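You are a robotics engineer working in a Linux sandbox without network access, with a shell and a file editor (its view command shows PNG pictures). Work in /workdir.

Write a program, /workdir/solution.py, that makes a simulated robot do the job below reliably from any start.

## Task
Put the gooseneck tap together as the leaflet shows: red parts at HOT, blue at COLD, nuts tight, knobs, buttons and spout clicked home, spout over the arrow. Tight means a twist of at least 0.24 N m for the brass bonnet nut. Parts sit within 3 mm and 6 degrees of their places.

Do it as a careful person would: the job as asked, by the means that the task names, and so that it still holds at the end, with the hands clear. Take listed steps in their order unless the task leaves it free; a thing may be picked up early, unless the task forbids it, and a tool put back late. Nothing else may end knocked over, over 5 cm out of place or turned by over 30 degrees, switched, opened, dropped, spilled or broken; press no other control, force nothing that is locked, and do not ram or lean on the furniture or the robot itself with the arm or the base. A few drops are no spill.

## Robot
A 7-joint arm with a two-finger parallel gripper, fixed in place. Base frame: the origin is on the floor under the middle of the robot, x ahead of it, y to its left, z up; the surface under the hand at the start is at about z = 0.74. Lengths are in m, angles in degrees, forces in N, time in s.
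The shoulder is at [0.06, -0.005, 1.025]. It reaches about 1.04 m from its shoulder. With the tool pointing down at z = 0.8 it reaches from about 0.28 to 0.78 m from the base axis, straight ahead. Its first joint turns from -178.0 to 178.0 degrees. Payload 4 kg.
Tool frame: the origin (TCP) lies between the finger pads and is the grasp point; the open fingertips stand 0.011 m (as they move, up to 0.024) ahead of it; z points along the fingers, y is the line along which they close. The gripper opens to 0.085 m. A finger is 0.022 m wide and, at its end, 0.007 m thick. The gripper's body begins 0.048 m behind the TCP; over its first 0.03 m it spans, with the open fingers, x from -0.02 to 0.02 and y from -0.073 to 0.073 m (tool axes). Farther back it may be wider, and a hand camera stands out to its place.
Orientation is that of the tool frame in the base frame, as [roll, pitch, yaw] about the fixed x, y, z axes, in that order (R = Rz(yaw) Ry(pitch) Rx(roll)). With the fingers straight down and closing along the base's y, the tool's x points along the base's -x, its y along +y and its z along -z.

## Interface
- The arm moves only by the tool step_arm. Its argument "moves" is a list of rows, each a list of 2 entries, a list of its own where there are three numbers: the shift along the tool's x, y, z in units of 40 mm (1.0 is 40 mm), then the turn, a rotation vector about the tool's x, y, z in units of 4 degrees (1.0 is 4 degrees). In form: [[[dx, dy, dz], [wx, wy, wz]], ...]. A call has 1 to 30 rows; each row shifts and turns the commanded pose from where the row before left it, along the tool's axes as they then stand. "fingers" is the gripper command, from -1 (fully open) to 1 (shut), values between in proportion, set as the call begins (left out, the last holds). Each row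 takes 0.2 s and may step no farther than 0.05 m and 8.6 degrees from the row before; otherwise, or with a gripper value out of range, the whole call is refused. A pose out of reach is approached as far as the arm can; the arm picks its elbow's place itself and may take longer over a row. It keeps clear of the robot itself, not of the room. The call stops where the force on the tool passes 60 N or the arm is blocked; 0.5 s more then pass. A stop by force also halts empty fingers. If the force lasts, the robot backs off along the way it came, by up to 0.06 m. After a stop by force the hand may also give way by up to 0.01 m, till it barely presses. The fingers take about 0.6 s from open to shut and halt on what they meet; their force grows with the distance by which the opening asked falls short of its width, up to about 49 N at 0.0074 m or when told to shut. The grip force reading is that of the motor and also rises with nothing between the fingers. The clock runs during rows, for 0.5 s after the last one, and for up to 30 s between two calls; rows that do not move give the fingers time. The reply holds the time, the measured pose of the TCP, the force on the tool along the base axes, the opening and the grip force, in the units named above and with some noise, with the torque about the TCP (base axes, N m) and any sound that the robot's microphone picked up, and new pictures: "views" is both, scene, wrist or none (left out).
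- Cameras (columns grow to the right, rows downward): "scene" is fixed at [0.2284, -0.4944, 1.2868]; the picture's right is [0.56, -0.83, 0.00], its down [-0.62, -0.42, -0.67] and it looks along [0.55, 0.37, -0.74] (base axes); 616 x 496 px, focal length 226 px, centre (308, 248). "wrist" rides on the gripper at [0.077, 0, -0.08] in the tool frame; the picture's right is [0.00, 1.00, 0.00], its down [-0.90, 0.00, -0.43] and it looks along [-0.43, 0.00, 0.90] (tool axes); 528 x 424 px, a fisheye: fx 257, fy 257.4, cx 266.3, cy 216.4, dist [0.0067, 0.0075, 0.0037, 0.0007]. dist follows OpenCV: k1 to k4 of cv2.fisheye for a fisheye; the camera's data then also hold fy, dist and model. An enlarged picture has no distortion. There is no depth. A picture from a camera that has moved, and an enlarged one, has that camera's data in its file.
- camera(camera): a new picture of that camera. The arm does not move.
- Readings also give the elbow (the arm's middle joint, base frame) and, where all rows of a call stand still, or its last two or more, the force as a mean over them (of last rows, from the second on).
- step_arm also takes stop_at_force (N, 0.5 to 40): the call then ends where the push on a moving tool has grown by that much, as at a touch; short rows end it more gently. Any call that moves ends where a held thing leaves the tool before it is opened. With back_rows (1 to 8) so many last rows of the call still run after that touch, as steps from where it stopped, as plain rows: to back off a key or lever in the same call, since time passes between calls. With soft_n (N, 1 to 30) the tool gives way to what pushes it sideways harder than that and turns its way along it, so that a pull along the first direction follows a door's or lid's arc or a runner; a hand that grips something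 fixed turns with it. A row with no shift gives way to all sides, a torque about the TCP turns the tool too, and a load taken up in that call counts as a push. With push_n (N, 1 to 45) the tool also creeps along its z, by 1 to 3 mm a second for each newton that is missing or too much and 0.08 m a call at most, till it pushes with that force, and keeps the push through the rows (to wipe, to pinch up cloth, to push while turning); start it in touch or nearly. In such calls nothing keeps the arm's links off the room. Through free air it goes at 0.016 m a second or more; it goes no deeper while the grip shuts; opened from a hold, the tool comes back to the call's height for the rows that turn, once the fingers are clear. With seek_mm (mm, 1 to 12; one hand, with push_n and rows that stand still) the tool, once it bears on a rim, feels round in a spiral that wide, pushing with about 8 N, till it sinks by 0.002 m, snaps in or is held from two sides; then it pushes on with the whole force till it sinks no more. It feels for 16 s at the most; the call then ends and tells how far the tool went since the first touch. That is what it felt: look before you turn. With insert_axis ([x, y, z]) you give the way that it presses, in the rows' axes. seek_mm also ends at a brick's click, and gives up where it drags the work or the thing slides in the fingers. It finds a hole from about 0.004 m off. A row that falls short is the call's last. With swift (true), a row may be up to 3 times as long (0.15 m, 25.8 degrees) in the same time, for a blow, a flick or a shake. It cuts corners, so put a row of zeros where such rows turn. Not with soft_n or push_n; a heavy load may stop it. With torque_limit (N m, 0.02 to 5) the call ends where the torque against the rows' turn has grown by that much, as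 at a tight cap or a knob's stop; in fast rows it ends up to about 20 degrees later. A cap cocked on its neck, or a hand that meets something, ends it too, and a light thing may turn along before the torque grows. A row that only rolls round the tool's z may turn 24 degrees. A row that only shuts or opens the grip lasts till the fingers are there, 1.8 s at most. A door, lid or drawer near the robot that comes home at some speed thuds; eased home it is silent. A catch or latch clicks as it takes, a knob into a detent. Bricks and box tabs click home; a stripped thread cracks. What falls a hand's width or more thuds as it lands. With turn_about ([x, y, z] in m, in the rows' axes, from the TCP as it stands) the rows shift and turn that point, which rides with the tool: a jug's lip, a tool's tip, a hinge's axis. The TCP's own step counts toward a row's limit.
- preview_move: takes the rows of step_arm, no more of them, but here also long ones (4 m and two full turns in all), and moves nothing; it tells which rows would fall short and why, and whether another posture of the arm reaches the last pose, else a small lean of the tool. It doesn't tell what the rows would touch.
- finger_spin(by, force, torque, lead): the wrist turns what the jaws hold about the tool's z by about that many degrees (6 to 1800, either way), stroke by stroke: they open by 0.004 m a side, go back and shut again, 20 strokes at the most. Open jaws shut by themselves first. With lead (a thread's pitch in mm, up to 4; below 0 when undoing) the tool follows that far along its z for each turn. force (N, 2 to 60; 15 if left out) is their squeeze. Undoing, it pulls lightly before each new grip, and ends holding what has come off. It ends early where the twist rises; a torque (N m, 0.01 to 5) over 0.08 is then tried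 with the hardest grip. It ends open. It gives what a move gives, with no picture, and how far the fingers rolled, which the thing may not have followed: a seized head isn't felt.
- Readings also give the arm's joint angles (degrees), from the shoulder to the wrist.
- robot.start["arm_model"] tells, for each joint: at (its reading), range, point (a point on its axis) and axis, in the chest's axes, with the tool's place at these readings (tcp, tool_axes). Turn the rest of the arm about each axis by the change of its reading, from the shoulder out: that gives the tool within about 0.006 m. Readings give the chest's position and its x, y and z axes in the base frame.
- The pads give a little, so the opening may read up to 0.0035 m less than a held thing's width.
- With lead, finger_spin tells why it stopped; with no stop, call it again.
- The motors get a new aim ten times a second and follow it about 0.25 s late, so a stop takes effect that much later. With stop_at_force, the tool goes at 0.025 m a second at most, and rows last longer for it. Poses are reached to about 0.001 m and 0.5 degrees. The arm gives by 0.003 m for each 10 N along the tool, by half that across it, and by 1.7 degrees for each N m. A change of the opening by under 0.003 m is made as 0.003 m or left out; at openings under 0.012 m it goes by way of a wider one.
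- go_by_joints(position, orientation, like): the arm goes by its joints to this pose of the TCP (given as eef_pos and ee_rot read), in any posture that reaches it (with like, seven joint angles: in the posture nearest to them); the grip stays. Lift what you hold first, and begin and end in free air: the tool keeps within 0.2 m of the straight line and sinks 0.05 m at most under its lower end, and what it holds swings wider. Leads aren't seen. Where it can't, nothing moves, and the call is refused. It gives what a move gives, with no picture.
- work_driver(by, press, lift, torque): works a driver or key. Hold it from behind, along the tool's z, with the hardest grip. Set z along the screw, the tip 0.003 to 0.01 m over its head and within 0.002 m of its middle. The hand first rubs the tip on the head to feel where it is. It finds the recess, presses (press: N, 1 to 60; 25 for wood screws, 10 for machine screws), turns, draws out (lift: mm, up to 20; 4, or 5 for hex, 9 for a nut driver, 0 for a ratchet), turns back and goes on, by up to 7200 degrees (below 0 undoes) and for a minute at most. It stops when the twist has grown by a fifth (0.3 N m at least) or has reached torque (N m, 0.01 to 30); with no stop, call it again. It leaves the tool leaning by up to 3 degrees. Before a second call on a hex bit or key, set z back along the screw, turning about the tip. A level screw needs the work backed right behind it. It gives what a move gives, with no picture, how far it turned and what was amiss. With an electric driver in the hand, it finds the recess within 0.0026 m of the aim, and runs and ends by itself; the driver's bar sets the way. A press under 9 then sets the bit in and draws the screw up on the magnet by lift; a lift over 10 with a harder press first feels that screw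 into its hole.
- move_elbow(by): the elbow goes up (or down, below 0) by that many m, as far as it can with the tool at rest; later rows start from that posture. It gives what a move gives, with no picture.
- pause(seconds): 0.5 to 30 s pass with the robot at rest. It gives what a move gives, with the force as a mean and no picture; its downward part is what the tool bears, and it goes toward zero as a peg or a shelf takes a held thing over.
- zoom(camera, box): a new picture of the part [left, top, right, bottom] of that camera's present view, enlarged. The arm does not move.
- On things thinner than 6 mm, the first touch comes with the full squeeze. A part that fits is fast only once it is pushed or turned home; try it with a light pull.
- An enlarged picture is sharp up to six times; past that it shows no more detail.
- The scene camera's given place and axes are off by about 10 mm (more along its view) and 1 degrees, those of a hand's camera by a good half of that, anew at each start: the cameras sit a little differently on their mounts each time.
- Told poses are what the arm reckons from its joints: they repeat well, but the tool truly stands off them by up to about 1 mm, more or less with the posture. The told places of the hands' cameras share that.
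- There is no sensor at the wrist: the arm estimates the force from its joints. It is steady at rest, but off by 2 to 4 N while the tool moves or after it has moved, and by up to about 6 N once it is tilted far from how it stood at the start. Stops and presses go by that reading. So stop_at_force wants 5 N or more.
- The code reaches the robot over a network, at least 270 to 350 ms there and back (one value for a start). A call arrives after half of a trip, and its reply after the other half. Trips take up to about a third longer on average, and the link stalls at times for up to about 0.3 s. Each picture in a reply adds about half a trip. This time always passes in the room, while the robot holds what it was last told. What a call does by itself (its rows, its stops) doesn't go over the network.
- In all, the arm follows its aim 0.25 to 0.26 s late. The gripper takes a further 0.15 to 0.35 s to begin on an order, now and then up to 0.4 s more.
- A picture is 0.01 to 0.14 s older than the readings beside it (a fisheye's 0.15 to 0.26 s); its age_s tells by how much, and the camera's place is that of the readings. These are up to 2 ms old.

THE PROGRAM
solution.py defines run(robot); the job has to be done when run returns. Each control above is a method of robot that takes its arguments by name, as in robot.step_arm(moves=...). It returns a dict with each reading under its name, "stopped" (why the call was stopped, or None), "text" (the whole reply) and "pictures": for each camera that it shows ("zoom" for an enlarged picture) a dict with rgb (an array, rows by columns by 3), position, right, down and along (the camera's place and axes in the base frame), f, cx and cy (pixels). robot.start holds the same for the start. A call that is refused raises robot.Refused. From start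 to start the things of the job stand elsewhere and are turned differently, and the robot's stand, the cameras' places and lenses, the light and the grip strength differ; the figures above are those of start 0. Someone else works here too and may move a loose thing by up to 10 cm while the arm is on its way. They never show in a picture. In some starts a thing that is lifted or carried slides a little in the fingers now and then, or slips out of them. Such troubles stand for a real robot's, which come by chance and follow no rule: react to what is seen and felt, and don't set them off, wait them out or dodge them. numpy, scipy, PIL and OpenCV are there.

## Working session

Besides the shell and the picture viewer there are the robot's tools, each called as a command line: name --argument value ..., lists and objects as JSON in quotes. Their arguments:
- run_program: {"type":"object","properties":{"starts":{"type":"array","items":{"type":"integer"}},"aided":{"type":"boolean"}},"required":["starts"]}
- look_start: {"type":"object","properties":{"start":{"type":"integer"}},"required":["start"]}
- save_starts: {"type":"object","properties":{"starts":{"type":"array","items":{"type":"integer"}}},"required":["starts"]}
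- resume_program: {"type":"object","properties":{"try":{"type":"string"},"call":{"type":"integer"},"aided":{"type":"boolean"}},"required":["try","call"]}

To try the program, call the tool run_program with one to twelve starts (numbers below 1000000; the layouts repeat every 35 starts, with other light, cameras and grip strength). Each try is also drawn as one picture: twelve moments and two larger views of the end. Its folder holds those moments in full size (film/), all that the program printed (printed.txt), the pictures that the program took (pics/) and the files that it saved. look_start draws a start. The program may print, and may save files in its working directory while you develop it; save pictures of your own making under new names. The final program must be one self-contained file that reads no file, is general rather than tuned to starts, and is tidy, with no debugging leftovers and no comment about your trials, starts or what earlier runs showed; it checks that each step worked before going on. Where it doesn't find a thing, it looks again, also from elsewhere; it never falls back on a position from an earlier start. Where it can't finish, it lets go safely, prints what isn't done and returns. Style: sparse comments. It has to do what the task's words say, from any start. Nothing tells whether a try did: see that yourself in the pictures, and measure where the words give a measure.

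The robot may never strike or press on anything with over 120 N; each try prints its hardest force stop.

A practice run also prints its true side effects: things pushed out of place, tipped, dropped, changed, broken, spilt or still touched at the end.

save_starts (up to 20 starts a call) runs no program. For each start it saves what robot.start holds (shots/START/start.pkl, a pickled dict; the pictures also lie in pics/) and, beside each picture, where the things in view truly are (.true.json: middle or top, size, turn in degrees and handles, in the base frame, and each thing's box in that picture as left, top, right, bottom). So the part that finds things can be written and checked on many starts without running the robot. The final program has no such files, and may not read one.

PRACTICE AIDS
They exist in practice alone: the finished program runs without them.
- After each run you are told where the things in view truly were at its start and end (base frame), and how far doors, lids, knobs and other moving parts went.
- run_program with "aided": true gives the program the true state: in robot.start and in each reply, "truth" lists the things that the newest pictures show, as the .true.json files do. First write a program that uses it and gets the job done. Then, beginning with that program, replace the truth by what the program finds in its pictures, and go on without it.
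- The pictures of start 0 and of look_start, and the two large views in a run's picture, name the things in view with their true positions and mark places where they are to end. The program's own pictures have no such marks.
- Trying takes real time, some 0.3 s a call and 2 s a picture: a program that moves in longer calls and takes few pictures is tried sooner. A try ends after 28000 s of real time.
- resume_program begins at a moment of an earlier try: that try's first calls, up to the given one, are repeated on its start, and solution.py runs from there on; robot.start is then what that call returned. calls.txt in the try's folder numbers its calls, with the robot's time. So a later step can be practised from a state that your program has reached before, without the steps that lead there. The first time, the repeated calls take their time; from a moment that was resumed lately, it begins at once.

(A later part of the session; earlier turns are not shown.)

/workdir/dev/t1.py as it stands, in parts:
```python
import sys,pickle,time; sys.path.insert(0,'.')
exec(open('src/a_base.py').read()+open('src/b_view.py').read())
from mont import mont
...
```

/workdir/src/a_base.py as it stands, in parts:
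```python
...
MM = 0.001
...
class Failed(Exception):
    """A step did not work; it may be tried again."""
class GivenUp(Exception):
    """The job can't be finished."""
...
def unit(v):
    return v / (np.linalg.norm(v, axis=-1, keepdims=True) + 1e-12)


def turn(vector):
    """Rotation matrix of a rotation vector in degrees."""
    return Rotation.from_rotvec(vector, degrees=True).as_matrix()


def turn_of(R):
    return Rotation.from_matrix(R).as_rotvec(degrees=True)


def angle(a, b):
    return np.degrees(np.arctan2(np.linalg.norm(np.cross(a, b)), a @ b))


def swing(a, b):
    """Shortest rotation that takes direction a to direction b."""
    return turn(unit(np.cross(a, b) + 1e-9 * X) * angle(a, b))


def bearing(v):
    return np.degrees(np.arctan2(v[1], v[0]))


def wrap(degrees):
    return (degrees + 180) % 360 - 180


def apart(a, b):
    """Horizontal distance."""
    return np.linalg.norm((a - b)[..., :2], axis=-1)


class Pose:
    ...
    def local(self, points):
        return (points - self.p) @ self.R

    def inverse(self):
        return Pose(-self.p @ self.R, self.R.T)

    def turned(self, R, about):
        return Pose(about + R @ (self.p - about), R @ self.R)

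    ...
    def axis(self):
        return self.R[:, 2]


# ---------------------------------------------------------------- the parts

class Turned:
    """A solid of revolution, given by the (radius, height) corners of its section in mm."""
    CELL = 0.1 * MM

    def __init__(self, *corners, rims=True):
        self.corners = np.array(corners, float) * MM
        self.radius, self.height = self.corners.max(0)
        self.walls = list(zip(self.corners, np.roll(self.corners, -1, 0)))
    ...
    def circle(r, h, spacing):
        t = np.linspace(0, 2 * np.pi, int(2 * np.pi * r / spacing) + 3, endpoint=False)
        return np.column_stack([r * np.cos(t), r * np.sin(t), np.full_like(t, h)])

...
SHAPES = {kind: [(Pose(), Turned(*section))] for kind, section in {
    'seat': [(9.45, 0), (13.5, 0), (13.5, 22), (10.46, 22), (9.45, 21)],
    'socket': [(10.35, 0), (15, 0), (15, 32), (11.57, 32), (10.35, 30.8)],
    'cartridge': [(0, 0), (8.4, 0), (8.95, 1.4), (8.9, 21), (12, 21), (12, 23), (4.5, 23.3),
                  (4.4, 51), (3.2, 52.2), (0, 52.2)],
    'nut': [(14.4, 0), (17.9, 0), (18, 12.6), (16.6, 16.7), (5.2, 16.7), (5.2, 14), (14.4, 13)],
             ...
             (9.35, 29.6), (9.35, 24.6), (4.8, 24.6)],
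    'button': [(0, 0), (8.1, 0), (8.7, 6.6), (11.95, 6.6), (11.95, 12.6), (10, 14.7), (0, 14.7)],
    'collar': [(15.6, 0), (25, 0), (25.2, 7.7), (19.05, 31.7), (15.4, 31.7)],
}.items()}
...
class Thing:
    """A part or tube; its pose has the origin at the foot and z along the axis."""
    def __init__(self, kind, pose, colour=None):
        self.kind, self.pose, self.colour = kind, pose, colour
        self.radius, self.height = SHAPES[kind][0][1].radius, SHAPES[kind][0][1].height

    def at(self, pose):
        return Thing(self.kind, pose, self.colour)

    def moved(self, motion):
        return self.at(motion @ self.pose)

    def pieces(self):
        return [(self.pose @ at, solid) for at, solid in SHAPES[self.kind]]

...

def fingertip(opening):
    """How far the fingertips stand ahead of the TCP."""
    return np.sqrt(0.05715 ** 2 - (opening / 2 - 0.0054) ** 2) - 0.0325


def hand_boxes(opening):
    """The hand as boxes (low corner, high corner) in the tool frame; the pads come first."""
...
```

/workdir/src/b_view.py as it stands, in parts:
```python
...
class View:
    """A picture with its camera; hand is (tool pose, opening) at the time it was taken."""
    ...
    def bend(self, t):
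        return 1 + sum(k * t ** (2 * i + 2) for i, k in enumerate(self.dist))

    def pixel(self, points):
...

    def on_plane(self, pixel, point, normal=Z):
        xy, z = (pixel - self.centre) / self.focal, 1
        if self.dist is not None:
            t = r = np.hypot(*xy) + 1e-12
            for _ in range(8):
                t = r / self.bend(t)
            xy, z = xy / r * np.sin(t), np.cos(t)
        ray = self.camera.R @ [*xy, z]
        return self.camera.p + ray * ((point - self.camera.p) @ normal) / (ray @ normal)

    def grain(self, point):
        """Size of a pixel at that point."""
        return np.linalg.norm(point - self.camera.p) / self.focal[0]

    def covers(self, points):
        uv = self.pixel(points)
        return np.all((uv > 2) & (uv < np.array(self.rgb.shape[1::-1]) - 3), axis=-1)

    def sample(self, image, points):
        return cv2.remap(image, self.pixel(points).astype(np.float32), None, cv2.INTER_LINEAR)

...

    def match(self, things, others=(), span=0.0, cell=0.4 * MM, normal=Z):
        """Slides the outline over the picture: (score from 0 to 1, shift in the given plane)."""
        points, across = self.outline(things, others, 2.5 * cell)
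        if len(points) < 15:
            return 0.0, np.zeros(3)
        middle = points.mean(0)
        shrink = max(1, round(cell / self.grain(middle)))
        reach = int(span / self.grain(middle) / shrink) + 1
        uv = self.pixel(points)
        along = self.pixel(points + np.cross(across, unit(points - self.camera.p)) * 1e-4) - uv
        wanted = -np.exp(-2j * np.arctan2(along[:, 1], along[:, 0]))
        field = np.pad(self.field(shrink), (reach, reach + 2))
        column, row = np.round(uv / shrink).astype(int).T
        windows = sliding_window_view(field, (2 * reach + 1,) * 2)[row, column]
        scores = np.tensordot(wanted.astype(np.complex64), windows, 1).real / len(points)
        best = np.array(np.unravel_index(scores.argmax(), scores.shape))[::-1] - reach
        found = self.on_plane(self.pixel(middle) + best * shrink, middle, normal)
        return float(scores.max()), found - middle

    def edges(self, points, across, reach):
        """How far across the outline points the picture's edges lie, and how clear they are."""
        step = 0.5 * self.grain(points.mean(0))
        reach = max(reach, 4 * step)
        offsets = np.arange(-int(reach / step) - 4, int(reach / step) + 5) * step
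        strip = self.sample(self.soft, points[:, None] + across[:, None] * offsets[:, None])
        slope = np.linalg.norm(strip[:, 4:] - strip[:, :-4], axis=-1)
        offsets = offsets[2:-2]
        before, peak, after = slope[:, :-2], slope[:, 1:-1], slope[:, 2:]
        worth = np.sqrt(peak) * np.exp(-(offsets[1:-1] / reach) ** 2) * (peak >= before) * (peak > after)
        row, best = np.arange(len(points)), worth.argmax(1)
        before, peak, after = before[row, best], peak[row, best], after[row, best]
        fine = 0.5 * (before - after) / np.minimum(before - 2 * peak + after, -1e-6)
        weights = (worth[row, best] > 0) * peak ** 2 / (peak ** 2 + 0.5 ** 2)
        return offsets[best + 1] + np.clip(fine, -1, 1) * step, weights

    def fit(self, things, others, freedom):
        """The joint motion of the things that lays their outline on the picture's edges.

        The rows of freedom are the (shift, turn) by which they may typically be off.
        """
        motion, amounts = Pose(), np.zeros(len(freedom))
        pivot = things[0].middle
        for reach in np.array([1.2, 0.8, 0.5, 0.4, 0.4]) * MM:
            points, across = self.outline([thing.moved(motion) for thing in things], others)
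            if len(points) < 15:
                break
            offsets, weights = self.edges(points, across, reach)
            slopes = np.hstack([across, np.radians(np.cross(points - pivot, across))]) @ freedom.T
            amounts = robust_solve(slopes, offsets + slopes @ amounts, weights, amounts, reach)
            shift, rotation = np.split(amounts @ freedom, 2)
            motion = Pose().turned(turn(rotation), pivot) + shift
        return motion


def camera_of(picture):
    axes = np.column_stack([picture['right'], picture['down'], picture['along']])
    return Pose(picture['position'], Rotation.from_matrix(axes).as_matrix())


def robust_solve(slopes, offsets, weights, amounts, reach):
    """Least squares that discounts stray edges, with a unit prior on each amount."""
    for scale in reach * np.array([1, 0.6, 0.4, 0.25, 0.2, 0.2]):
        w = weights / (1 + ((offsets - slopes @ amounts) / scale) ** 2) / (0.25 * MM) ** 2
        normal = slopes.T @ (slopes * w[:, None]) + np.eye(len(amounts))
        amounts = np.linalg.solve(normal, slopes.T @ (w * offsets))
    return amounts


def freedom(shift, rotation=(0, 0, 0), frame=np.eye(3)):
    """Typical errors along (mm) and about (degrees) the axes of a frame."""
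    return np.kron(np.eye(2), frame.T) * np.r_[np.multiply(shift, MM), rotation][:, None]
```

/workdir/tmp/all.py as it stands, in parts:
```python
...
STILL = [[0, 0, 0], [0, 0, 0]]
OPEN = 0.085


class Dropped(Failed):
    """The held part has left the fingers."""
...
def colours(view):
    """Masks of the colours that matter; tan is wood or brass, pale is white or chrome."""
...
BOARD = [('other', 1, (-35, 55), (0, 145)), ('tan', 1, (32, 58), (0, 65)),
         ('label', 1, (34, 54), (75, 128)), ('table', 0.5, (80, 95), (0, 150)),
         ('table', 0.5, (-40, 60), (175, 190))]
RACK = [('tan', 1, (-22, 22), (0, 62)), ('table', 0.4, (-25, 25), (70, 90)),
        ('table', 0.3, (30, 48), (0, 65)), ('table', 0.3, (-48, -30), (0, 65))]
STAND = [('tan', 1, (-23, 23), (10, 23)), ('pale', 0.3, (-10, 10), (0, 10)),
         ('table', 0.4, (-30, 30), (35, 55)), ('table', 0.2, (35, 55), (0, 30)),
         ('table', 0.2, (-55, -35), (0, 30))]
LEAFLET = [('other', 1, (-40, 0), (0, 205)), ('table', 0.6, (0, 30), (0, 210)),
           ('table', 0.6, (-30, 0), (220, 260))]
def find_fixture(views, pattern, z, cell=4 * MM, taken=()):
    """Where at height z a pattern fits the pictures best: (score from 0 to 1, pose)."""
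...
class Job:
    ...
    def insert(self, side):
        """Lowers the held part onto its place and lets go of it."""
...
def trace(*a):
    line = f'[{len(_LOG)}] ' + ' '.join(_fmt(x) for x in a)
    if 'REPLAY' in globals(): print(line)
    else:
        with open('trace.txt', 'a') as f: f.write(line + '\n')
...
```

```bash
cd /workdir && cp -r src tmp/src_020 && python3 - <<'EOF'
def edit(path, *pairs):
    s=open(path).read()
    for a,b in pairs:
        assert s.count(a)==1,(path,a,s.count(a))
        s=s.replace(a,b)
    open(path,'w').write(s)

edit('src/a_base.py',
("""    'button': [(0, 0), (8.1, 0), (8.7, 6.6), (11.95, 6.6), (11.95, 12.6), (10, 14.7), (0, 14.7)],
""","""    'button': [(0, 0), (7.9, 0), (8.95, 1), (8.95, 6.6), (11.95, 6.6), (11.95, 12.6), (10, 14.7),
               (0, 14.7)],
"""),
("""        return self.R[:, 2]

""","""        return self.R[:, 2]


def doubt(shift, rotation=(0, 0, 0), frame=np.eye(3)):
    \"\"\"Typical errors along (mm) and about (degrees) a frame's axes, as rows of (shift, turn).\"\"\"
    return np.kron(np.eye(2), frame.T) * np.r_[np.multiply(shift, MM), rotation][:, None]


RESTING = doubt((2, 2, 0), (0, 0, 5))
WOBBLY = doubt((2, 2, 0.5), (1, 1, 3))

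"""),
("""        self.kind, self.pose, self.colour = kind, pose, colour
""","""        self.kind, self.pose, self.colour, self.doubt = kind, pose, colour, RESTING
"""),
("""    def pieces(self):""","""    def turned(self, rotation):
        return self.at(self.pose.turned(turn(rotation), self.middle))

    def pieces(self):"""),
("""def fingertip(opening):""","""OPEN = 0.085


def fingertip(opening):"""),
)

edit('src/b_view.py',
("""    def on_plane(self, pixel, point, normal=Z):
        xy, z = (pixel - self.centre) / self.focal, 1
        if self.dist is not None:
            t = r = np.hypot(*xy) + 1e-12
            for _ in range(8):
                t = r / self.bend(t)
            xy, z = xy / r * np.sin(t), np.cos(t)
        ray = self.camera.R @ [*xy, z]
        return self.camera.p + ray * ((point - self.camera.p) @ normal) / (ray @ normal)
""","""    def on_plane(self, pixels, point, normal=Z):
        xy = (pixels - self.centre) / self.focal
        r = np.linalg.norm(xy, axis=-1, keepdims=True) + 1e-12
        t = np.arctan(r)
        for _ in range(8) if self.dist is not None else ():
            t = r / self.bend(t)
        rays = np.concatenate([xy / r * np.sin(t), np.cos(t)], -1) @ self.camera.R.T
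        depths = (point - self.camera.p) @ normal / (rays @ normal)
        return self.camera.p + rays * depths[..., None]

    def ray(self, point):
        return unit(point - self.camera.p)
"""),
("""    def match(self, things, others=(), span=0.0, cell=0.4 * MM, normal=Z):
        \"\"\"Slides the outline over the picture: (score from 0 to 1, shift in the given plane).\"\"\"
""","""    def match(self, things, others=(), span=0.0, cell=0.4 * MM, errors=RESTING):
        \"\"\"Slides the outline over the picture: (score from 0 to 1, the likeliest shift).\"\"\"
"""),
("np.cross(across, unit(points - self.camera.p)) * 1e-4","np.cross(across, self.ray(points)) * 1e-4"),
("""        found = self.on_plane(self.pixel(middle) + best * shrink, middle, normal)
""","""        spread = errors[:, :3].T @ errors[:, :3] + 1e-12 * np.eye(3)
        normal = np.linalg.solve(spread, self.ray(middle))
        found = self.on_plane(self.pixel(middle) + best * shrink, middle, normal)
"""),
("""        worth = np.sqrt(peak) * np.exp(-(offsets[1:-1] / reach) ** 2) * (peak >= before) * (peak > after)
""","""        worth = np.sqrt(peak) * np.exp(-(offsets[1:-1] / reach) ** 2)
        worth *= (peak >= before) & (peak > after)
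"""),
("""    def fit(self, things, others, freedom):
        \"\"\"The joint motion of the things that lays their outline on the picture's edges.

        The rows of freedom are the (shift, turn) by which they may typically be off.
        \"\"\"
        motion, amounts = Pose(), np.zeros(len(freedom))
        pivot = things[0].middle
        for reach in np.array([1.2, 0.8, 0.5, 0.4, 0.4]) * MM:
""","""    def fit(self, things, others, errors, reach):
        \"\"\"The joint motion of the things that lays their outline on the picture's edges.\"\"\"
        motion, amounts = Pose(), np.zeros(len(errors))
        pivot = things[0].middle
        for reach in np.geomspace(reach, 0.35 * MM, 4 + int(reach / MM)):
"""),
("np.cross(points - pivot, across))]) @ freedom.T","np.cross(points - pivot, across))]) @ errors.T"),
("np.split(amounts @ freedom, 2)","np.split(amounts @ errors, 2)"),
("""        return motion

""","""        return motion

    def locate(self, things, others, span, errors=RESTING, reach=1.2 * MM):
        \"\"\"How well the things are seen near their supposed place, and how they are off it.\"\"\"
        motion = Pose(self.match(things, others, span, errors=errors)[1])
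        motion = self.fit([thing.moved(motion) for thing in things], others, errors, reach) @ motion
        return self.match([thing.moved(motion) for thing in things], others)[0], motion

    def best_of(self, guesses, others, span, errors=RESTING, cell=0.8 * MM):
        \"\"\"The guess at a part that the picture bears out best, set right: (score, part).\"\"\"
        rough = [self.match([part], others, span, cell, errors) for part in guesses]
        found = []
        for i in np.argsort([-score for score, _ in rough])[:4 + len(guesses) // 50]:
            part = guesses[i].moved(Pose(rough[i][1]))
            score, motion = self.locate([part], others, 1.5 * MM, errors, 2 * cell)
            found.append((score, part.moved(motion)))
        return max(found, key=lambda pair: pair[0])

    def cover(self, clouds, margin):
        \"\"\"Mask of the parts of the picture that lie behind these convex clouds of points.\"\"\"
        mask = np.zeros(self.rgb.shape[:2], np.uint8)
        for points in clouds:
            points = points[self.camera.local(points)[:, 2] > 0.01]
            if len(points):
                cv2.fillConvexPoly(mask, cv2.convexHull(self.pixel(points).astype(np.int32)), 1)
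        return cv2.dilate(mask, np.ones((2 * margin + 1,) * 2, np.uint8)) > 0

    def changes(self, earlier, level):
        \"\"\"Mask of what differs from an earlier view from the same place.\"\"\"
        pixels = np.moveaxis(np.indices(self.rgb.shape[:2])[::-1], 0, -1)
        before = earlier.sample(earlier.soft, self.on_plane(pixels, level * Z))
        near = np.ones((3, 3))
        beyond = np.maximum(self.soft - cv2.dilate(before, near), cv2.erode(before, near) - self.soft)
        return beyond.max(-1) > 0.7

"""),
("""

def freedom(shift, rotation=(0, 0, 0), frame=np.eye(3)):
    \"\"\"Typical errors along (mm) and about (degrees) the axes of a frame.\"\"\"
    return np.kron(np.eye(2), frame.T) * np.r_[np.multiply(shift, MM), rotation][:, None]
""",""),
)
EOF
cat > src/c_arm.py <<'EOF'


# ---------------------------------------------------------------- moving

SHOULDER = np.array([0.06, -0.005, 1.025])
UPPER_ARM, FOREARM, HAND = 0.421, 0.314, 0.31
LONGEST = 0.727
DOWN = np.diag([1.0, -1.0, -1.0])
STILL = [[0, 0, 0], [0, 0, 0]]


class Dropped(Failed):
    """The held part has left the fingers."""


def attitude(heading, lean=0):
    """Tool with its camera toward a heading, and its tip leaning that way."""
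    return turn(heading * Z) @ turn(-lean * Y) @ DOWN


def to_polar(tool):
    """Radius, bearing, height, twist against the bearing, and the two parts of the tilt."""
    offset = tool.p - SHOULDER
    tilt = swing(-Z, tool.axis)
    twist = bearing(tilt.T @ tool.R[:, 0])
    return np.array([np.hypot(*offset[:2]), bearing(offset), tool.p[2],
                     wrap(twist - bearing(offset)), *(turn_of(tilt) @ turn(twist * Z))[:2]])


def from_polar(radius, azimuth, height, twist=0, roll=0, pitch=0):
    place = SHOULDER * (1, 1, 0) + turn(azimuth * Z) @ [radius, 0, height]
    return Pose(place, turn((azimuth + twist) * Z) @ turn([roll, pitch, 0]) @ DOWN)


def lookout(azimuth):
    return from_polar(0.42, azimuth, 1.10, pitch=-25)


def between(a, b, step):
    """Poses after a up to b; long ways sweep round the robot and never wind the wrist up."""
    def shares(length, degrees):
        return np.linspace(0, 1, int(max(length / step, degrees / 7)) + 2)[1:]

    shift, rotation = b.p - a.p, turn_of(b.R @ a.R.T)
    if apart(a.p, b.p) < 0.15 and np.linalg.norm(rotation) < 20:
        return [Pose(a.p + shift * share, turn(rotation * share) @ a.R)
                for share in shares(np.linalg.norm(shift), np.linalg.norm(rotation))]
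    a, b = to_polar(a), to_polar(b)
    d = b - a
    length = np.linalg.norm([d[0], np.radians(d[1]) * max(a[0], b[0]), d[2]])
    return [from_polar(*(a + d * share))
            for share in shares(length, abs(d[1] + d[3]) + np.hypot(d[4], d[5]))]


def wrist_of(tool):
    return tool.p - HAND * tool.axis - SHOULDER


def wrist_bend(tool):
    """Angle between forearm and hand with the elbow up."""
    wrist = wrist_of(tool)
    span = np.linalg.norm(wrist)
    cosine = (span ** 2 + FOREARM ** 2 - UPPER_ARM ** 2) / (2 * span * FOREARM)
    dip = turn(unit(np.cross(Z, wrist)) * np.degrees(np.arccos(np.clip(cosine, -1, 1))))
    return angle(dip @ wrist, tool.axis)


def within_reach(tool):
    """The pose, moved toward the robot or away from it as far as the arm demands."""
    wrist = wrist_of(tool)
    out = np.hypot(*wrist[:2])
    nearest = np.interp(wrist[2], (0.1, 0.3), (0.26, 0.17))
    farthest = np.sqrt(max(LONGEST ** 2 - wrist[2] ** 2, 0))
    return tool + unit(wrist * (1, 1, 0)) * (np.clip(out, nearest, farthest) - out)


def reachable(tool):
    return (apart(within_reach(tool).p, tool.p) == 0 and wrist_bend(tool) < 106
            and abs(to_polar(tool)[3]) < 150)


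class Arm:
    """The robot's controls; held is the part in the fingers, posed in the tool frame."""

    def __init__(self, robot):
        self.robot = robot
        self.clicks, self.held, self.stuck = 0, None, False
        self.note(robot.start)
        self.aim = self.tool
        self.wide = robot.start['pictures']['wrist']
        self.mount = self.tool.inverse() @ camera_of(self.wide)

    def note(self, reply):
        self.reply, self.opening = reply, reply['opening']
        self.tool = Pose(reply['eef_pos'],
                         Rotation.from_euler('xyz', reply['ee_rot'], degrees=True).as_matrix())
        self.clicks += sum('snap' in line or 'click' in line
                           for line in reply['text'].splitlines() if line.startswith('heard'))

    def call(self, control, **arguments):
        try:
            self.note(control(**arguments))
        except self.robot.Refused as refusal:
            self.aim, self.stuck = self.tool, True
            raise Failed(f'a move was refused: {refusal}') from refusal
        if self.held and (self.opening < 4 * MM or self.reply['gripper_force'] < 8):
            self.aim, self.held = self.tool, None
            raise Dropped('the part slipped out of the fingers')

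    def follow(self, poses, rest=2, opening=None, **options):
        """Runs through the poses; False if the arm was stopped on the way."""
        if opening is not None:
            options['fingers'] = float(np.clip(1 - 2 * opening / OPEN, -1, 1))
        poses = [*poses, *[poses[-1] if poses else self.aim] * rest]
        for first in range(0, len(poses), 30):
            rows = []
            for pose in poses[first:first + 30]:
                step, self.aim = self.aim.inverse() @ pose, pose
                rows.append([(step.p / 0.04).round(7).tolist(),
                             (turn_of(step.R) / 4).round(7).tolist()])
            self.call(self.robot.step_arm, moves=rows, **options)
            short = 'out of reach' in self.reply['text']
            if short or self.reply['stopped']:
                self.aim, self.stuck = self.tool, short
                return False
        return True

    def go(self, *stations, step=0.03, **options):
        """A move through free air."""
        poses = [pose for a, b in zip((self.aim, *stations), stations)
                 for pose in between(a, b, step)]
        if not self.follow([within_reach(pose) for pose in poses], **options):
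            raise Failed('the arm was held up on its way')
        self.recentre()

    def back_off(self, shift):
        """A short retreat from a touch, whose easing may be taken for a stop."""
        goal = self.aim + shift
        if not self.follow([within_reach(pose) for pose in between(self.aim, goal, 0.012)]):
            self.go(goal)
        self.recentre()

    def recentre(self):
        """Rows are relative, so the reckoned aim is drawn toward the readings at rest."""
        error = self.aim.inverse() @ self.tool
        share = 1 if np.linalg.norm(error.p) > 1.5 * MM else 0.4
        self.aim = self.aim @ Pose(error.p * share, turn(turn_of(error.R) * share))

    def feel(self, target, force=7, step=2 * MM):
        """Moves till the target or a touch; True at a touch."""
        return not self.follow(between(self.aim, target, step), stop_at_force=force)

    def seek(self):
        """Feels round for the opening under the held part, and pushes it down into that."""
        self.call(self.robot.step_arm, moves=[STILL] * 3, push_n=10, seek_mm=4,
                  insert_axis=(-self.tool.R[2]).tolist())
        self.aim = self.tool

    def spin(self, degrees, torque):
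        """Turns the nut between the fingers; gives how far, and whether the torque was reached."""
        self.call(self.robot.finger_spin, by=degrees, force=15, torque=torque,
                  lead=1.5 if degrees > 0 else -1.5)
        self.aim = self.tool
        return self.reply.get('fingers rolled', 0), 'torque asked' in self.reply['text']

    def fingers(self, opening):
        self.follow([], rest=1, opening=opening)

    def unwind(self, tool):
        """Goes by the joints to a high pose, in the plain elbow-up posture."""
        self.call(self.robot.go_by_joints, position=tool.p.tolist(),
                  orientation=Rotation.from_matrix(tool.R).as_euler('xyz', degrees=True).tolist(),
                  like=[float(bearing(wrist_of(tool))), 10, 0, 90, 0, 60, 0])
        self.aim, self.stuck = tool, False
        self.follow([])
        self.recentre()

    def view(self, picture):
        return View(picture, (self.tool, self.opening), self.tool @ self.mount)

    def look(self):
        return self.view(self.robot.camera(camera='wrist')['pictures']['wrist'])

    def zoom(self, things, margin):
        """An enlarged picture of the things and what lies within margin of them."""
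        wide = self.view(self.wide)
        points = np.vstack([thing.skin() for thing in things])
        points = points[wide.covers(points)]
        if len(points) < 10:
            raise Failed('a part is out of sight')
        uv = wide.pixel(points)
        low, high = uv.min(0), uv.max(0)
        half = max((high - low).max() / 2 + margin / wide.grain(points.mean(0)), 30)
        size = np.array(wide.rgb.shape[1::-1])
        half = min(half, size.min() / 2)
        middle = np.clip((low + high) / 2, half, size - half)
        box = [int(n) for n in (*(middle - half), *(middle + half))]
        return self.view(self.robot.zoom(camera='wrist', box=box)['pictures']['zoom'])
EOF
cat > src/e_scene.py <<'EOF'


# ---------------------------------------------------------------- what stands where

TABLE = 0.74
PLATE = 50 * MM
SPACING = 101.5 * MM
SIDES = ('red', 'blue')
STEPS = [(kind, side) for kind in ('cartridge', 'nut', 'knob', 'button') for side in SIDES]
STEPS += [('collar', None), ('spout', None)]
COLOURED = ('cartridge', 'button')
# What a spot of some colour can be; on the fixtures, tan and the rest are not told apart.
KINDS = dict(red=COLOURED, blue=COLOURED, tan=('nut', 'spout'), other=('knob', 'collar', 'spout'),
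             unclear=('nut', 'knob', 'collar', 'spout'))


def colour_of(kind, side):
    return side if kind in COLOURED else None


def block(pose, *ranges):
    """Points on the faces of a box, given by its three ranges in mm."""
    ticks = [np.linspace(a, b, int((b - a) / 7) + 2) for a, b in ranges]
    points = np.stack(np.meshgrid(*ticks), -1).reshape(-1, 3)
    return pose(points[(points[..., None] == np.array(ranges)).any((1, 2))] * MM)


def lying(kind):
    """The attitudes in which a part can lie on a flat top."""
    if kind == 'spout':
        downs, step = [np.array([0.0, side, 0.06]) for side in (-1, 1)], 6
    else:
        corners = SHAPES[kind][0][1].corners
        hull = ConvexHull(np.vstack([corners, corners * (-1, 1)]))
        lengths = np.linalg.norm(np.diff(hull.points[hull.simplices], axis=1)[:, 0], axis=1)
        sides = hull.equations[lengths > 6 * MM]
        downs, step = [np.array([r, 0, h]) for r, h, _ in sides if r > 0.8], 12
    return [turn(yaw * Z) @ swing(down, -Z) for down in downs for yaw in range(0, 360, step)]


def leaning(kind):
    """Attitudes that cover the ways in which a part can lean on something."""
    def ring(tilt, step):
        count = round(360 * np.sin(np.radians(tilt)) / step)
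        return [turn(turn(yaw * Z) @ X * tilt) for yaw in np.arange(count) * 360 / count]

    if kind == 'spout':
        return [tilt @ flat for tilt in ring(18, 18) + ring(36, 22) for flat in lying(kind)[::2]]
    return [R for tilt in range(15, 180, 15) for R in ring(tilt, 15)]


def along_sight(view, point):
    """The doubt about a part whose support is not known."""
    return doubt((1.5, 1.5, 8), (5, 5, 5), swing(Z, view.ray(point)))


def blobs(view, mask, level):
    """The patches of a mask that are about as large as a part, as (patch, place)."""
    count, labels, stats, middles = cv2.connectedComponentsWithStats(mask.astype(np.uint8))
    for i in range(1, count):
        place = view.on_plane(middles[i], Z * (level + 0.015))
        size = np.sqrt(stats[i, cv2.CC_STAT_AREA]) * view.grain(place)
        if 12 * MM < size < 0.12 and view.grain(place) < 2.6 * MM:
            yield labels == i, place


class Scene:
    """The body with what is fitted on it, the fixtures round it and the loose parts."""

    def __init__(self, arm):
        self.arm = arm
        self.table = TABLE
        self.body = self.stand = None
        self.stacks, self.loose, self.fixtures, self.views = {}, [], [], []

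    def things(self, but=()):
        return [thing for things in (*self.stacks.values(), self.loose) for thing in things
                if thing not in but]

    def round_about(self, point, but=()):
        return [thing for thing in self.things(but) if apart(thing.middle, point) < 0.2]

    def obstacles(self, but=()):
        return np.vstack(self.fixtures + [thing.skin() for thing in self.things(but)])

    def missing(self):
        wanted = Counter((kind, colour_of(kind, side)) for kind, side in STEPS)
        return wanted - Counter((thing.kind, thing.colour) for thing in self.things())

    @staticmethod
    def tubes(body):
        return [Thing(kind, body @ Pose(Y * SPACING * side))
                for kind, side in (('seat', -1), ('socket', 0), ('seat', 1))]

    def survey(self):
        """Finds the body, the fixtures and the parts; tries other directions if need be."""
        arm = self.arm
        first = [View(picture, (arm.tool, arm.opening))
                 for picture in arm.robot.start['pictures'].values()]
        guess = max((find_fixture([view], BOARD, TABLE + 0.03, 6 * MM) for view in first),
                    key=lambda found: found[0])[1]
        for ahead in (bearing(guess.p - SHOULDER), 0, 40, -40):
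            try:
                arm.go(Pose(arm.tool.p * (1, 1, 0) + 1.1 * Z, arm.tool.R), opening=OPEN)
                return self.survey_toward(ahead)
            except Failed as problem:
                print(f'survey: {problem}')
                trace('PROBLEM', problem)
        raise GivenUp('the tap body was not found')

    def survey_toward(self, ahead):
        arm = self.arm
        arm.unwind(lookout(ahead))
        self.views = []
        for offset in (-28, 28, 0):
            arm.go(lookout(ahead + offset))
            self.views.insert(0, arm.look())
        score, board = find_fixture(self.views, BOARD, TABLE + 0.03)
        if score < 0.6:
            raise Failed('the tap body is not in sight')
        self.calibrate(board + Z * (PLATE - 0.03))
        for view in self.views:
            view.camera = view.hand[0] @ arm.mount
        self.read_labels(self.views[0])
        self.find_fixtures()
        for view in self.views:
            if self.missing():
                arm.go(view.hand[0])
                self.scan()

    def calibrate(self, body):
        """Finds the body's place and the camera's seat on the hand from views of the tubes."""
        arm, sightings = self.arm, []
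        given, rough = arm.mount, body

        def model(v):
            return (given @ Pose(v[:3] * 5 * MM, turn(v[3:6] * 0.7)),
                    Pose(rough.p + v[6:9] * (0.03, 0.03, 0.002), turn(v[9] * 5 * Z) @ rough.R))

        def misfit(v):
            mount, body = model(v)
            tubes = self.tubes(body)
            seen = [((tool @ mount).local(tubes[i].top), ray) for tool, i, ray in sightings]
            return np.concatenate([v, *[np.cross(a, b) / (0.3 * MM) for a, b in seen]])

        for twist, roll in ((None, None), (-70, 0), (0, -20), (0, 20), (70, 0)):
            if twist is not None:
                R = from_polar(0, bearing(body.p - SHOULDER), 0, twist, roll).R
                arm.go(Pose(body.p + 0.032 * Z - 0.15 * R[:, 2], R))
            view = arm.zoom(self.tubes(body), 25 * MM)
            shift = view.match(self.tubes(body), span=25 * MM, cell=MM)[1]
            for i, tube in enumerate(self.tubes(body + shift)):
                score, motion = view.locate([tube], (), 8 * MM)
                if score > 0.4:
                    sightings.append((arm.tool, i, unit(view.camera.local(motion(tube.top)))))
            fitted = least_squares(misfit, np.zeros(10), loss='soft_l1', f_scale=2)
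            arm.mount, body = model(fitted.x)
        trace('calibrated', fitted.x[:6] * np.repeat([5, 0.7], 3), body.p, bearing(body.R[:, 0]), 'res', (0.3 * np.linalg.norm(fitted.fun[10:].reshape(-1, 3), axis=1)).round(1))
        if np.sum(np.linalg.norm(fitted.fun[10:].reshape(-1, 3), axis=1) < 4) < 9:
            arm.mount = given
            raise Failed('the tubes of the body were not made out')
        self.body, self.table = body, body.p[2] - PLATE

    def read_labels(self, view):
        """HOT is printed on red and COLD on blue."""
        masks = colours(view)
        left, socket, right = self.tubes(self.body)
        redness = [view.sample(masks['red'] - masks['blue'],
                               block(seat.pose, (36, 52), (-25, 25), (-20, -20))[None]).mean()
                   for seat in (left, right)]
        if redness[0] * redness[1] >= 0:
            raise Failed('HOT and COLD could not be told apart')
        hot, cold = (left, right) if redness[0] > 0 else (right, left)
        self.stacks = {'red': [hot], 'blue': [cold], None: [socket]}

    def find_fixtures(self):
        body = self.body + Z * -PLATE
        self.fixtures = [block(body, (-28, 28), (-130, 130), (30, 50)),
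                         block(body, (-40, 60), (-150, 150), (0, 30)),
                         block(body, (-5, 25), (-172, 172), (0, 4))]
        score, rack = find_fixture(self.views, RACK, self.table + 0.02)
        if score > 0.6:
            self.fixtures.append(block(rack, (-28, 28), (-68, 68), (-20, 0)))
        _, self.stand = find_fixture(self.views, STAND, self.table + 0.03, taken=self.fixtures)
        self.fixtures.append(block(self.stand, (-28, 28), (-28, 28), (-30, 0)))
        score, leaflet = find_fixture(self.views, LEAFLET, self.table)
        if score > 0.6:
            self.fixtures.append(block(leaflet @ Pose(R=turn(-19 * Y)),
                                       (-7, 0), (-215, 215), (0, 290)))

    def scan(self, sought=None):
        """Brings the list of loose parts up to date; a sought kind is tried in every attitude."""
        view = self.arm.look()
        masks = colours(view)
        for part in list(self.loose):
            if view.covers(part.skin()).all() and part.kind != 'spout':
                if masks['other'][view.cover([part.skin()], 0)].mean() < 0.07:
                    self.revisit(part, 15 * MM)
        if ('spout', None) in self.missing():
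            self.check_stand()
        tried = []
        while self.missing():
            spots = [(colour, place) for colour, place in self.strays(view, masks)
                     if all(apart(place, other) > 12 * MM for other in tried)
                     and any(kind in KINDS[colour] and shade in (None, colour)
                             for kind, shade in self.missing())]
            if not spots:
                break
            colour, place = min(spots, key=lambda spot: (spot[0] == 'unclear', view.grain(spot[1])))
            tried.append(place)
            self.identify(colour, place, sought)

    def strays(self, view, masks):
        """Spots that nothing known explains, as (colour, place)."""
        def colour(blob, names, fallback):
            return next((name for name in names if masks[name][blob].mean() > 0.15), fallback)

        def closed(mask):
            return cv2.morphologyEx(mask.astype(np.uint8), cv2.MORPH_CLOSE, np.ones((5, 5))) > 0

        tool, opening = view.hand
        clouds = [block(tool, *box.T / MM) for box in hand_boxes(opening)[:8]]
        clouds += [at(solid.skin()) for thing in self.things() for at, solid in thing.pieces()]
        known, fixed = view.cover(clouds, 2), view.cover(self.fixtures, 2)
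        free = ~known & ~fixed
        for blob, place in blobs(view, closed(masks['other']) & free, self.table):
            rim = (cv2.dilate(blob.astype(np.uint8), np.ones((15, 15))) > blob) & free
            if masks['table'][rim].sum() > 0.7 * rim.sum():
                yield colour(blob, ('red', 'blue', 'tan'), 'other'), place
        for earlier in self.views:
            if np.linalg.norm(earlier.camera.p - view.camera.p) < 0.01:
                changed = closed(view.changes(earlier, self.table + 0.04) & ~known)
                for blob, place in blobs(view, changed & (masks['other'] > 0), self.table + 0.03):
                    if (blob & fixed).any():
                        yield colour(blob, SIDES, 'unclear'), place

    def settled(self, part, view):
        """The part, slid along the line of sight till its lowest point rests on some top."""
        skin, ray = part.skin(), view.ray(part.middle)
        lowest = skin[:, 2].min()
        foot = skin[skin[:, 2] < lowest + MM].mean(0)
        level = self.table
        for points in self.fixtures:
            top = points[:, 2].max()
            x, y, _ = foot + ray * (top - lowest) / ray[2]
            edge = cv2.convexHull(points[:, :2].astype(np.float32))
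            if level < top < self.table + 0.06 and cv2.pointPolygonTest(edge, (x, y), False) > 0:
                level = top
        return part.moved(Pose(ray * (level - lowest) / ray[2]))

    def identify(self, colour, place, sought):
        """Takes a close look at a spot, and lists the part that lies there."""
        kinds = [kind for kind in KINDS[colour] if (kind == 'spout') == (sought == 'spout')]
        span, cell = (0.08, 2.5 * MM) if sought == 'spout' else (0.022, 0.8 * MM)
        view = self.arm.zoom([Thing('collar', Pose(place - 0.015 * Z))], 2 * span - 0.02)
        others = self.round_about(place)

        def best(guesses, errors, cell):
            parts = [Thing(kind, Pose(R=R), colour_of(kind, colour)) for kind, R in guesses]
            parts = [self.settled(part.moved(Pose(place - part.skin().mean(0))), view)
                     for part in parts]
            return view.best_of(parts, others, span, errors, cell) if parts else (0, None)

        sure = 0.85 if sought else 0.62
        score, part = best([(kind, R) for kind in kinds if kind != 'spout'
                            for R in (np.eye(3), DOWN)], RESTING, cell)
        trace('identify', colour, place, 'standing', part, score)
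        if score < sure:
            rival, flat = best([(kind, R) for kind in kinds for R in lying(kind)], RESTING, cell)
            trace('    lying', flat, rival)
            score, part = (rival, flat) if rival > score else (score, part)
        part = part and self.settled(part, view)
        if score < sure and sought in kinds:
            errors = along_sight(view, place)
            rival, awry = best([(sought, R) for R in leaning(sought)], errors, 1.6 * cell)
            trace('    leaning', awry, rival, angle(awry.pose.axis, Z))
            if rival > score + 0.1:
                score, part, awry.doubt = rival - 0.05, awry, errors
        if score > (0.4 if sought == 'spout' else 0.5):
            trace('  listed', part, score, part.middle, angle(part.pose.axis, Z), _truth(part))
            self.enter(part)

    def enter(self, part):
        """Lists a part; if there are too many now, the nearest of its like has been moved."""
        if all(np.linalg.norm(other.middle - part.middle) > 15 * MM for other in self.loose):
            twins = [other for other in self.loose if str(other) == str(part)]
            if (part.kind, part.colour) in self.missing():
                self.loose.append(part)
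            elif twins:
                self.loose.remove(min(twins, key=lambda other: apart(other.middle, part.middle)))
                self.loose.append(part)

    def check_stand(self):
        foot = Pose(self.stand.p - 27 * MM * Z, self.body.R)
        guesses = [Thing('spout', foot @ Pose(R=turn(yaw * Z))) for yaw in range(0, 360, 6)]
        if self.arm.view(self.arm.wide).covers(guesses[0].skin()).mean() > 0.6:
            score, part = self.arm.zoom(guesses[:1], 0.03).best_of(guesses, (), 0.022, WOBBLY)
            trace('spout', score, part.pose.p, bearing(part.pose.R[:, 0]), angle(part.pose.axis, Z))
            if score > 0.4:
                part.doubt = WOBBLY
                self.loose.append(part)

    def revisit(self, part, span):
        """Measures a loose part anew; forgets it if it is no longer there."""
        view = self.arm.zoom([part], span + 4 * MM)
        others = self.round_about(part.middle, [part])
        score, seen = view.best_of([part], others, span, part.doubt)
        if abs(part.pose.axis[2]) > 0.99 and part.kind != 'spout':
            rival, flipped = view.best_of([part.turned(180 * X)], others, span, part.doubt)
            trace('   flipped?', rival) if rival > score - 0.1 else 0
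            score, seen = (rival, flipped) if rival > score + 0.03 else (score, seen)
        trace('revisit', part, score, (seen.middle - part.middle) / MM, _truth(seen))
        part.pose = seen.pose
        if score < (0.35 if part.kind == 'spout' else 0.45):
            self.loose.remove(part)

    def free_spots(self):
        """Bare places on the table between the robot and the body, with the room round them."""
        spots = self.body([(x, y, -PLATE) for x in np.arange(0.12, 0.27, 0.035)
                           for y in np.arange(-0.28, 0.29, 0.04)])
        ring = spots[:, None] + Turned.circle(0.08, 0, 0.03)
        bare = np.max([view.sample(colours(view)['table'], ring) for view in self.views], 0)
        gaps = cKDTree(self.obstacles()[:, :2]).query(spots[:, :2])[0]
        good = bare.mean(1) > 0.85
        return list(zip(spots[good], gaps[good]))
EOF
```

```text
(no output)
```

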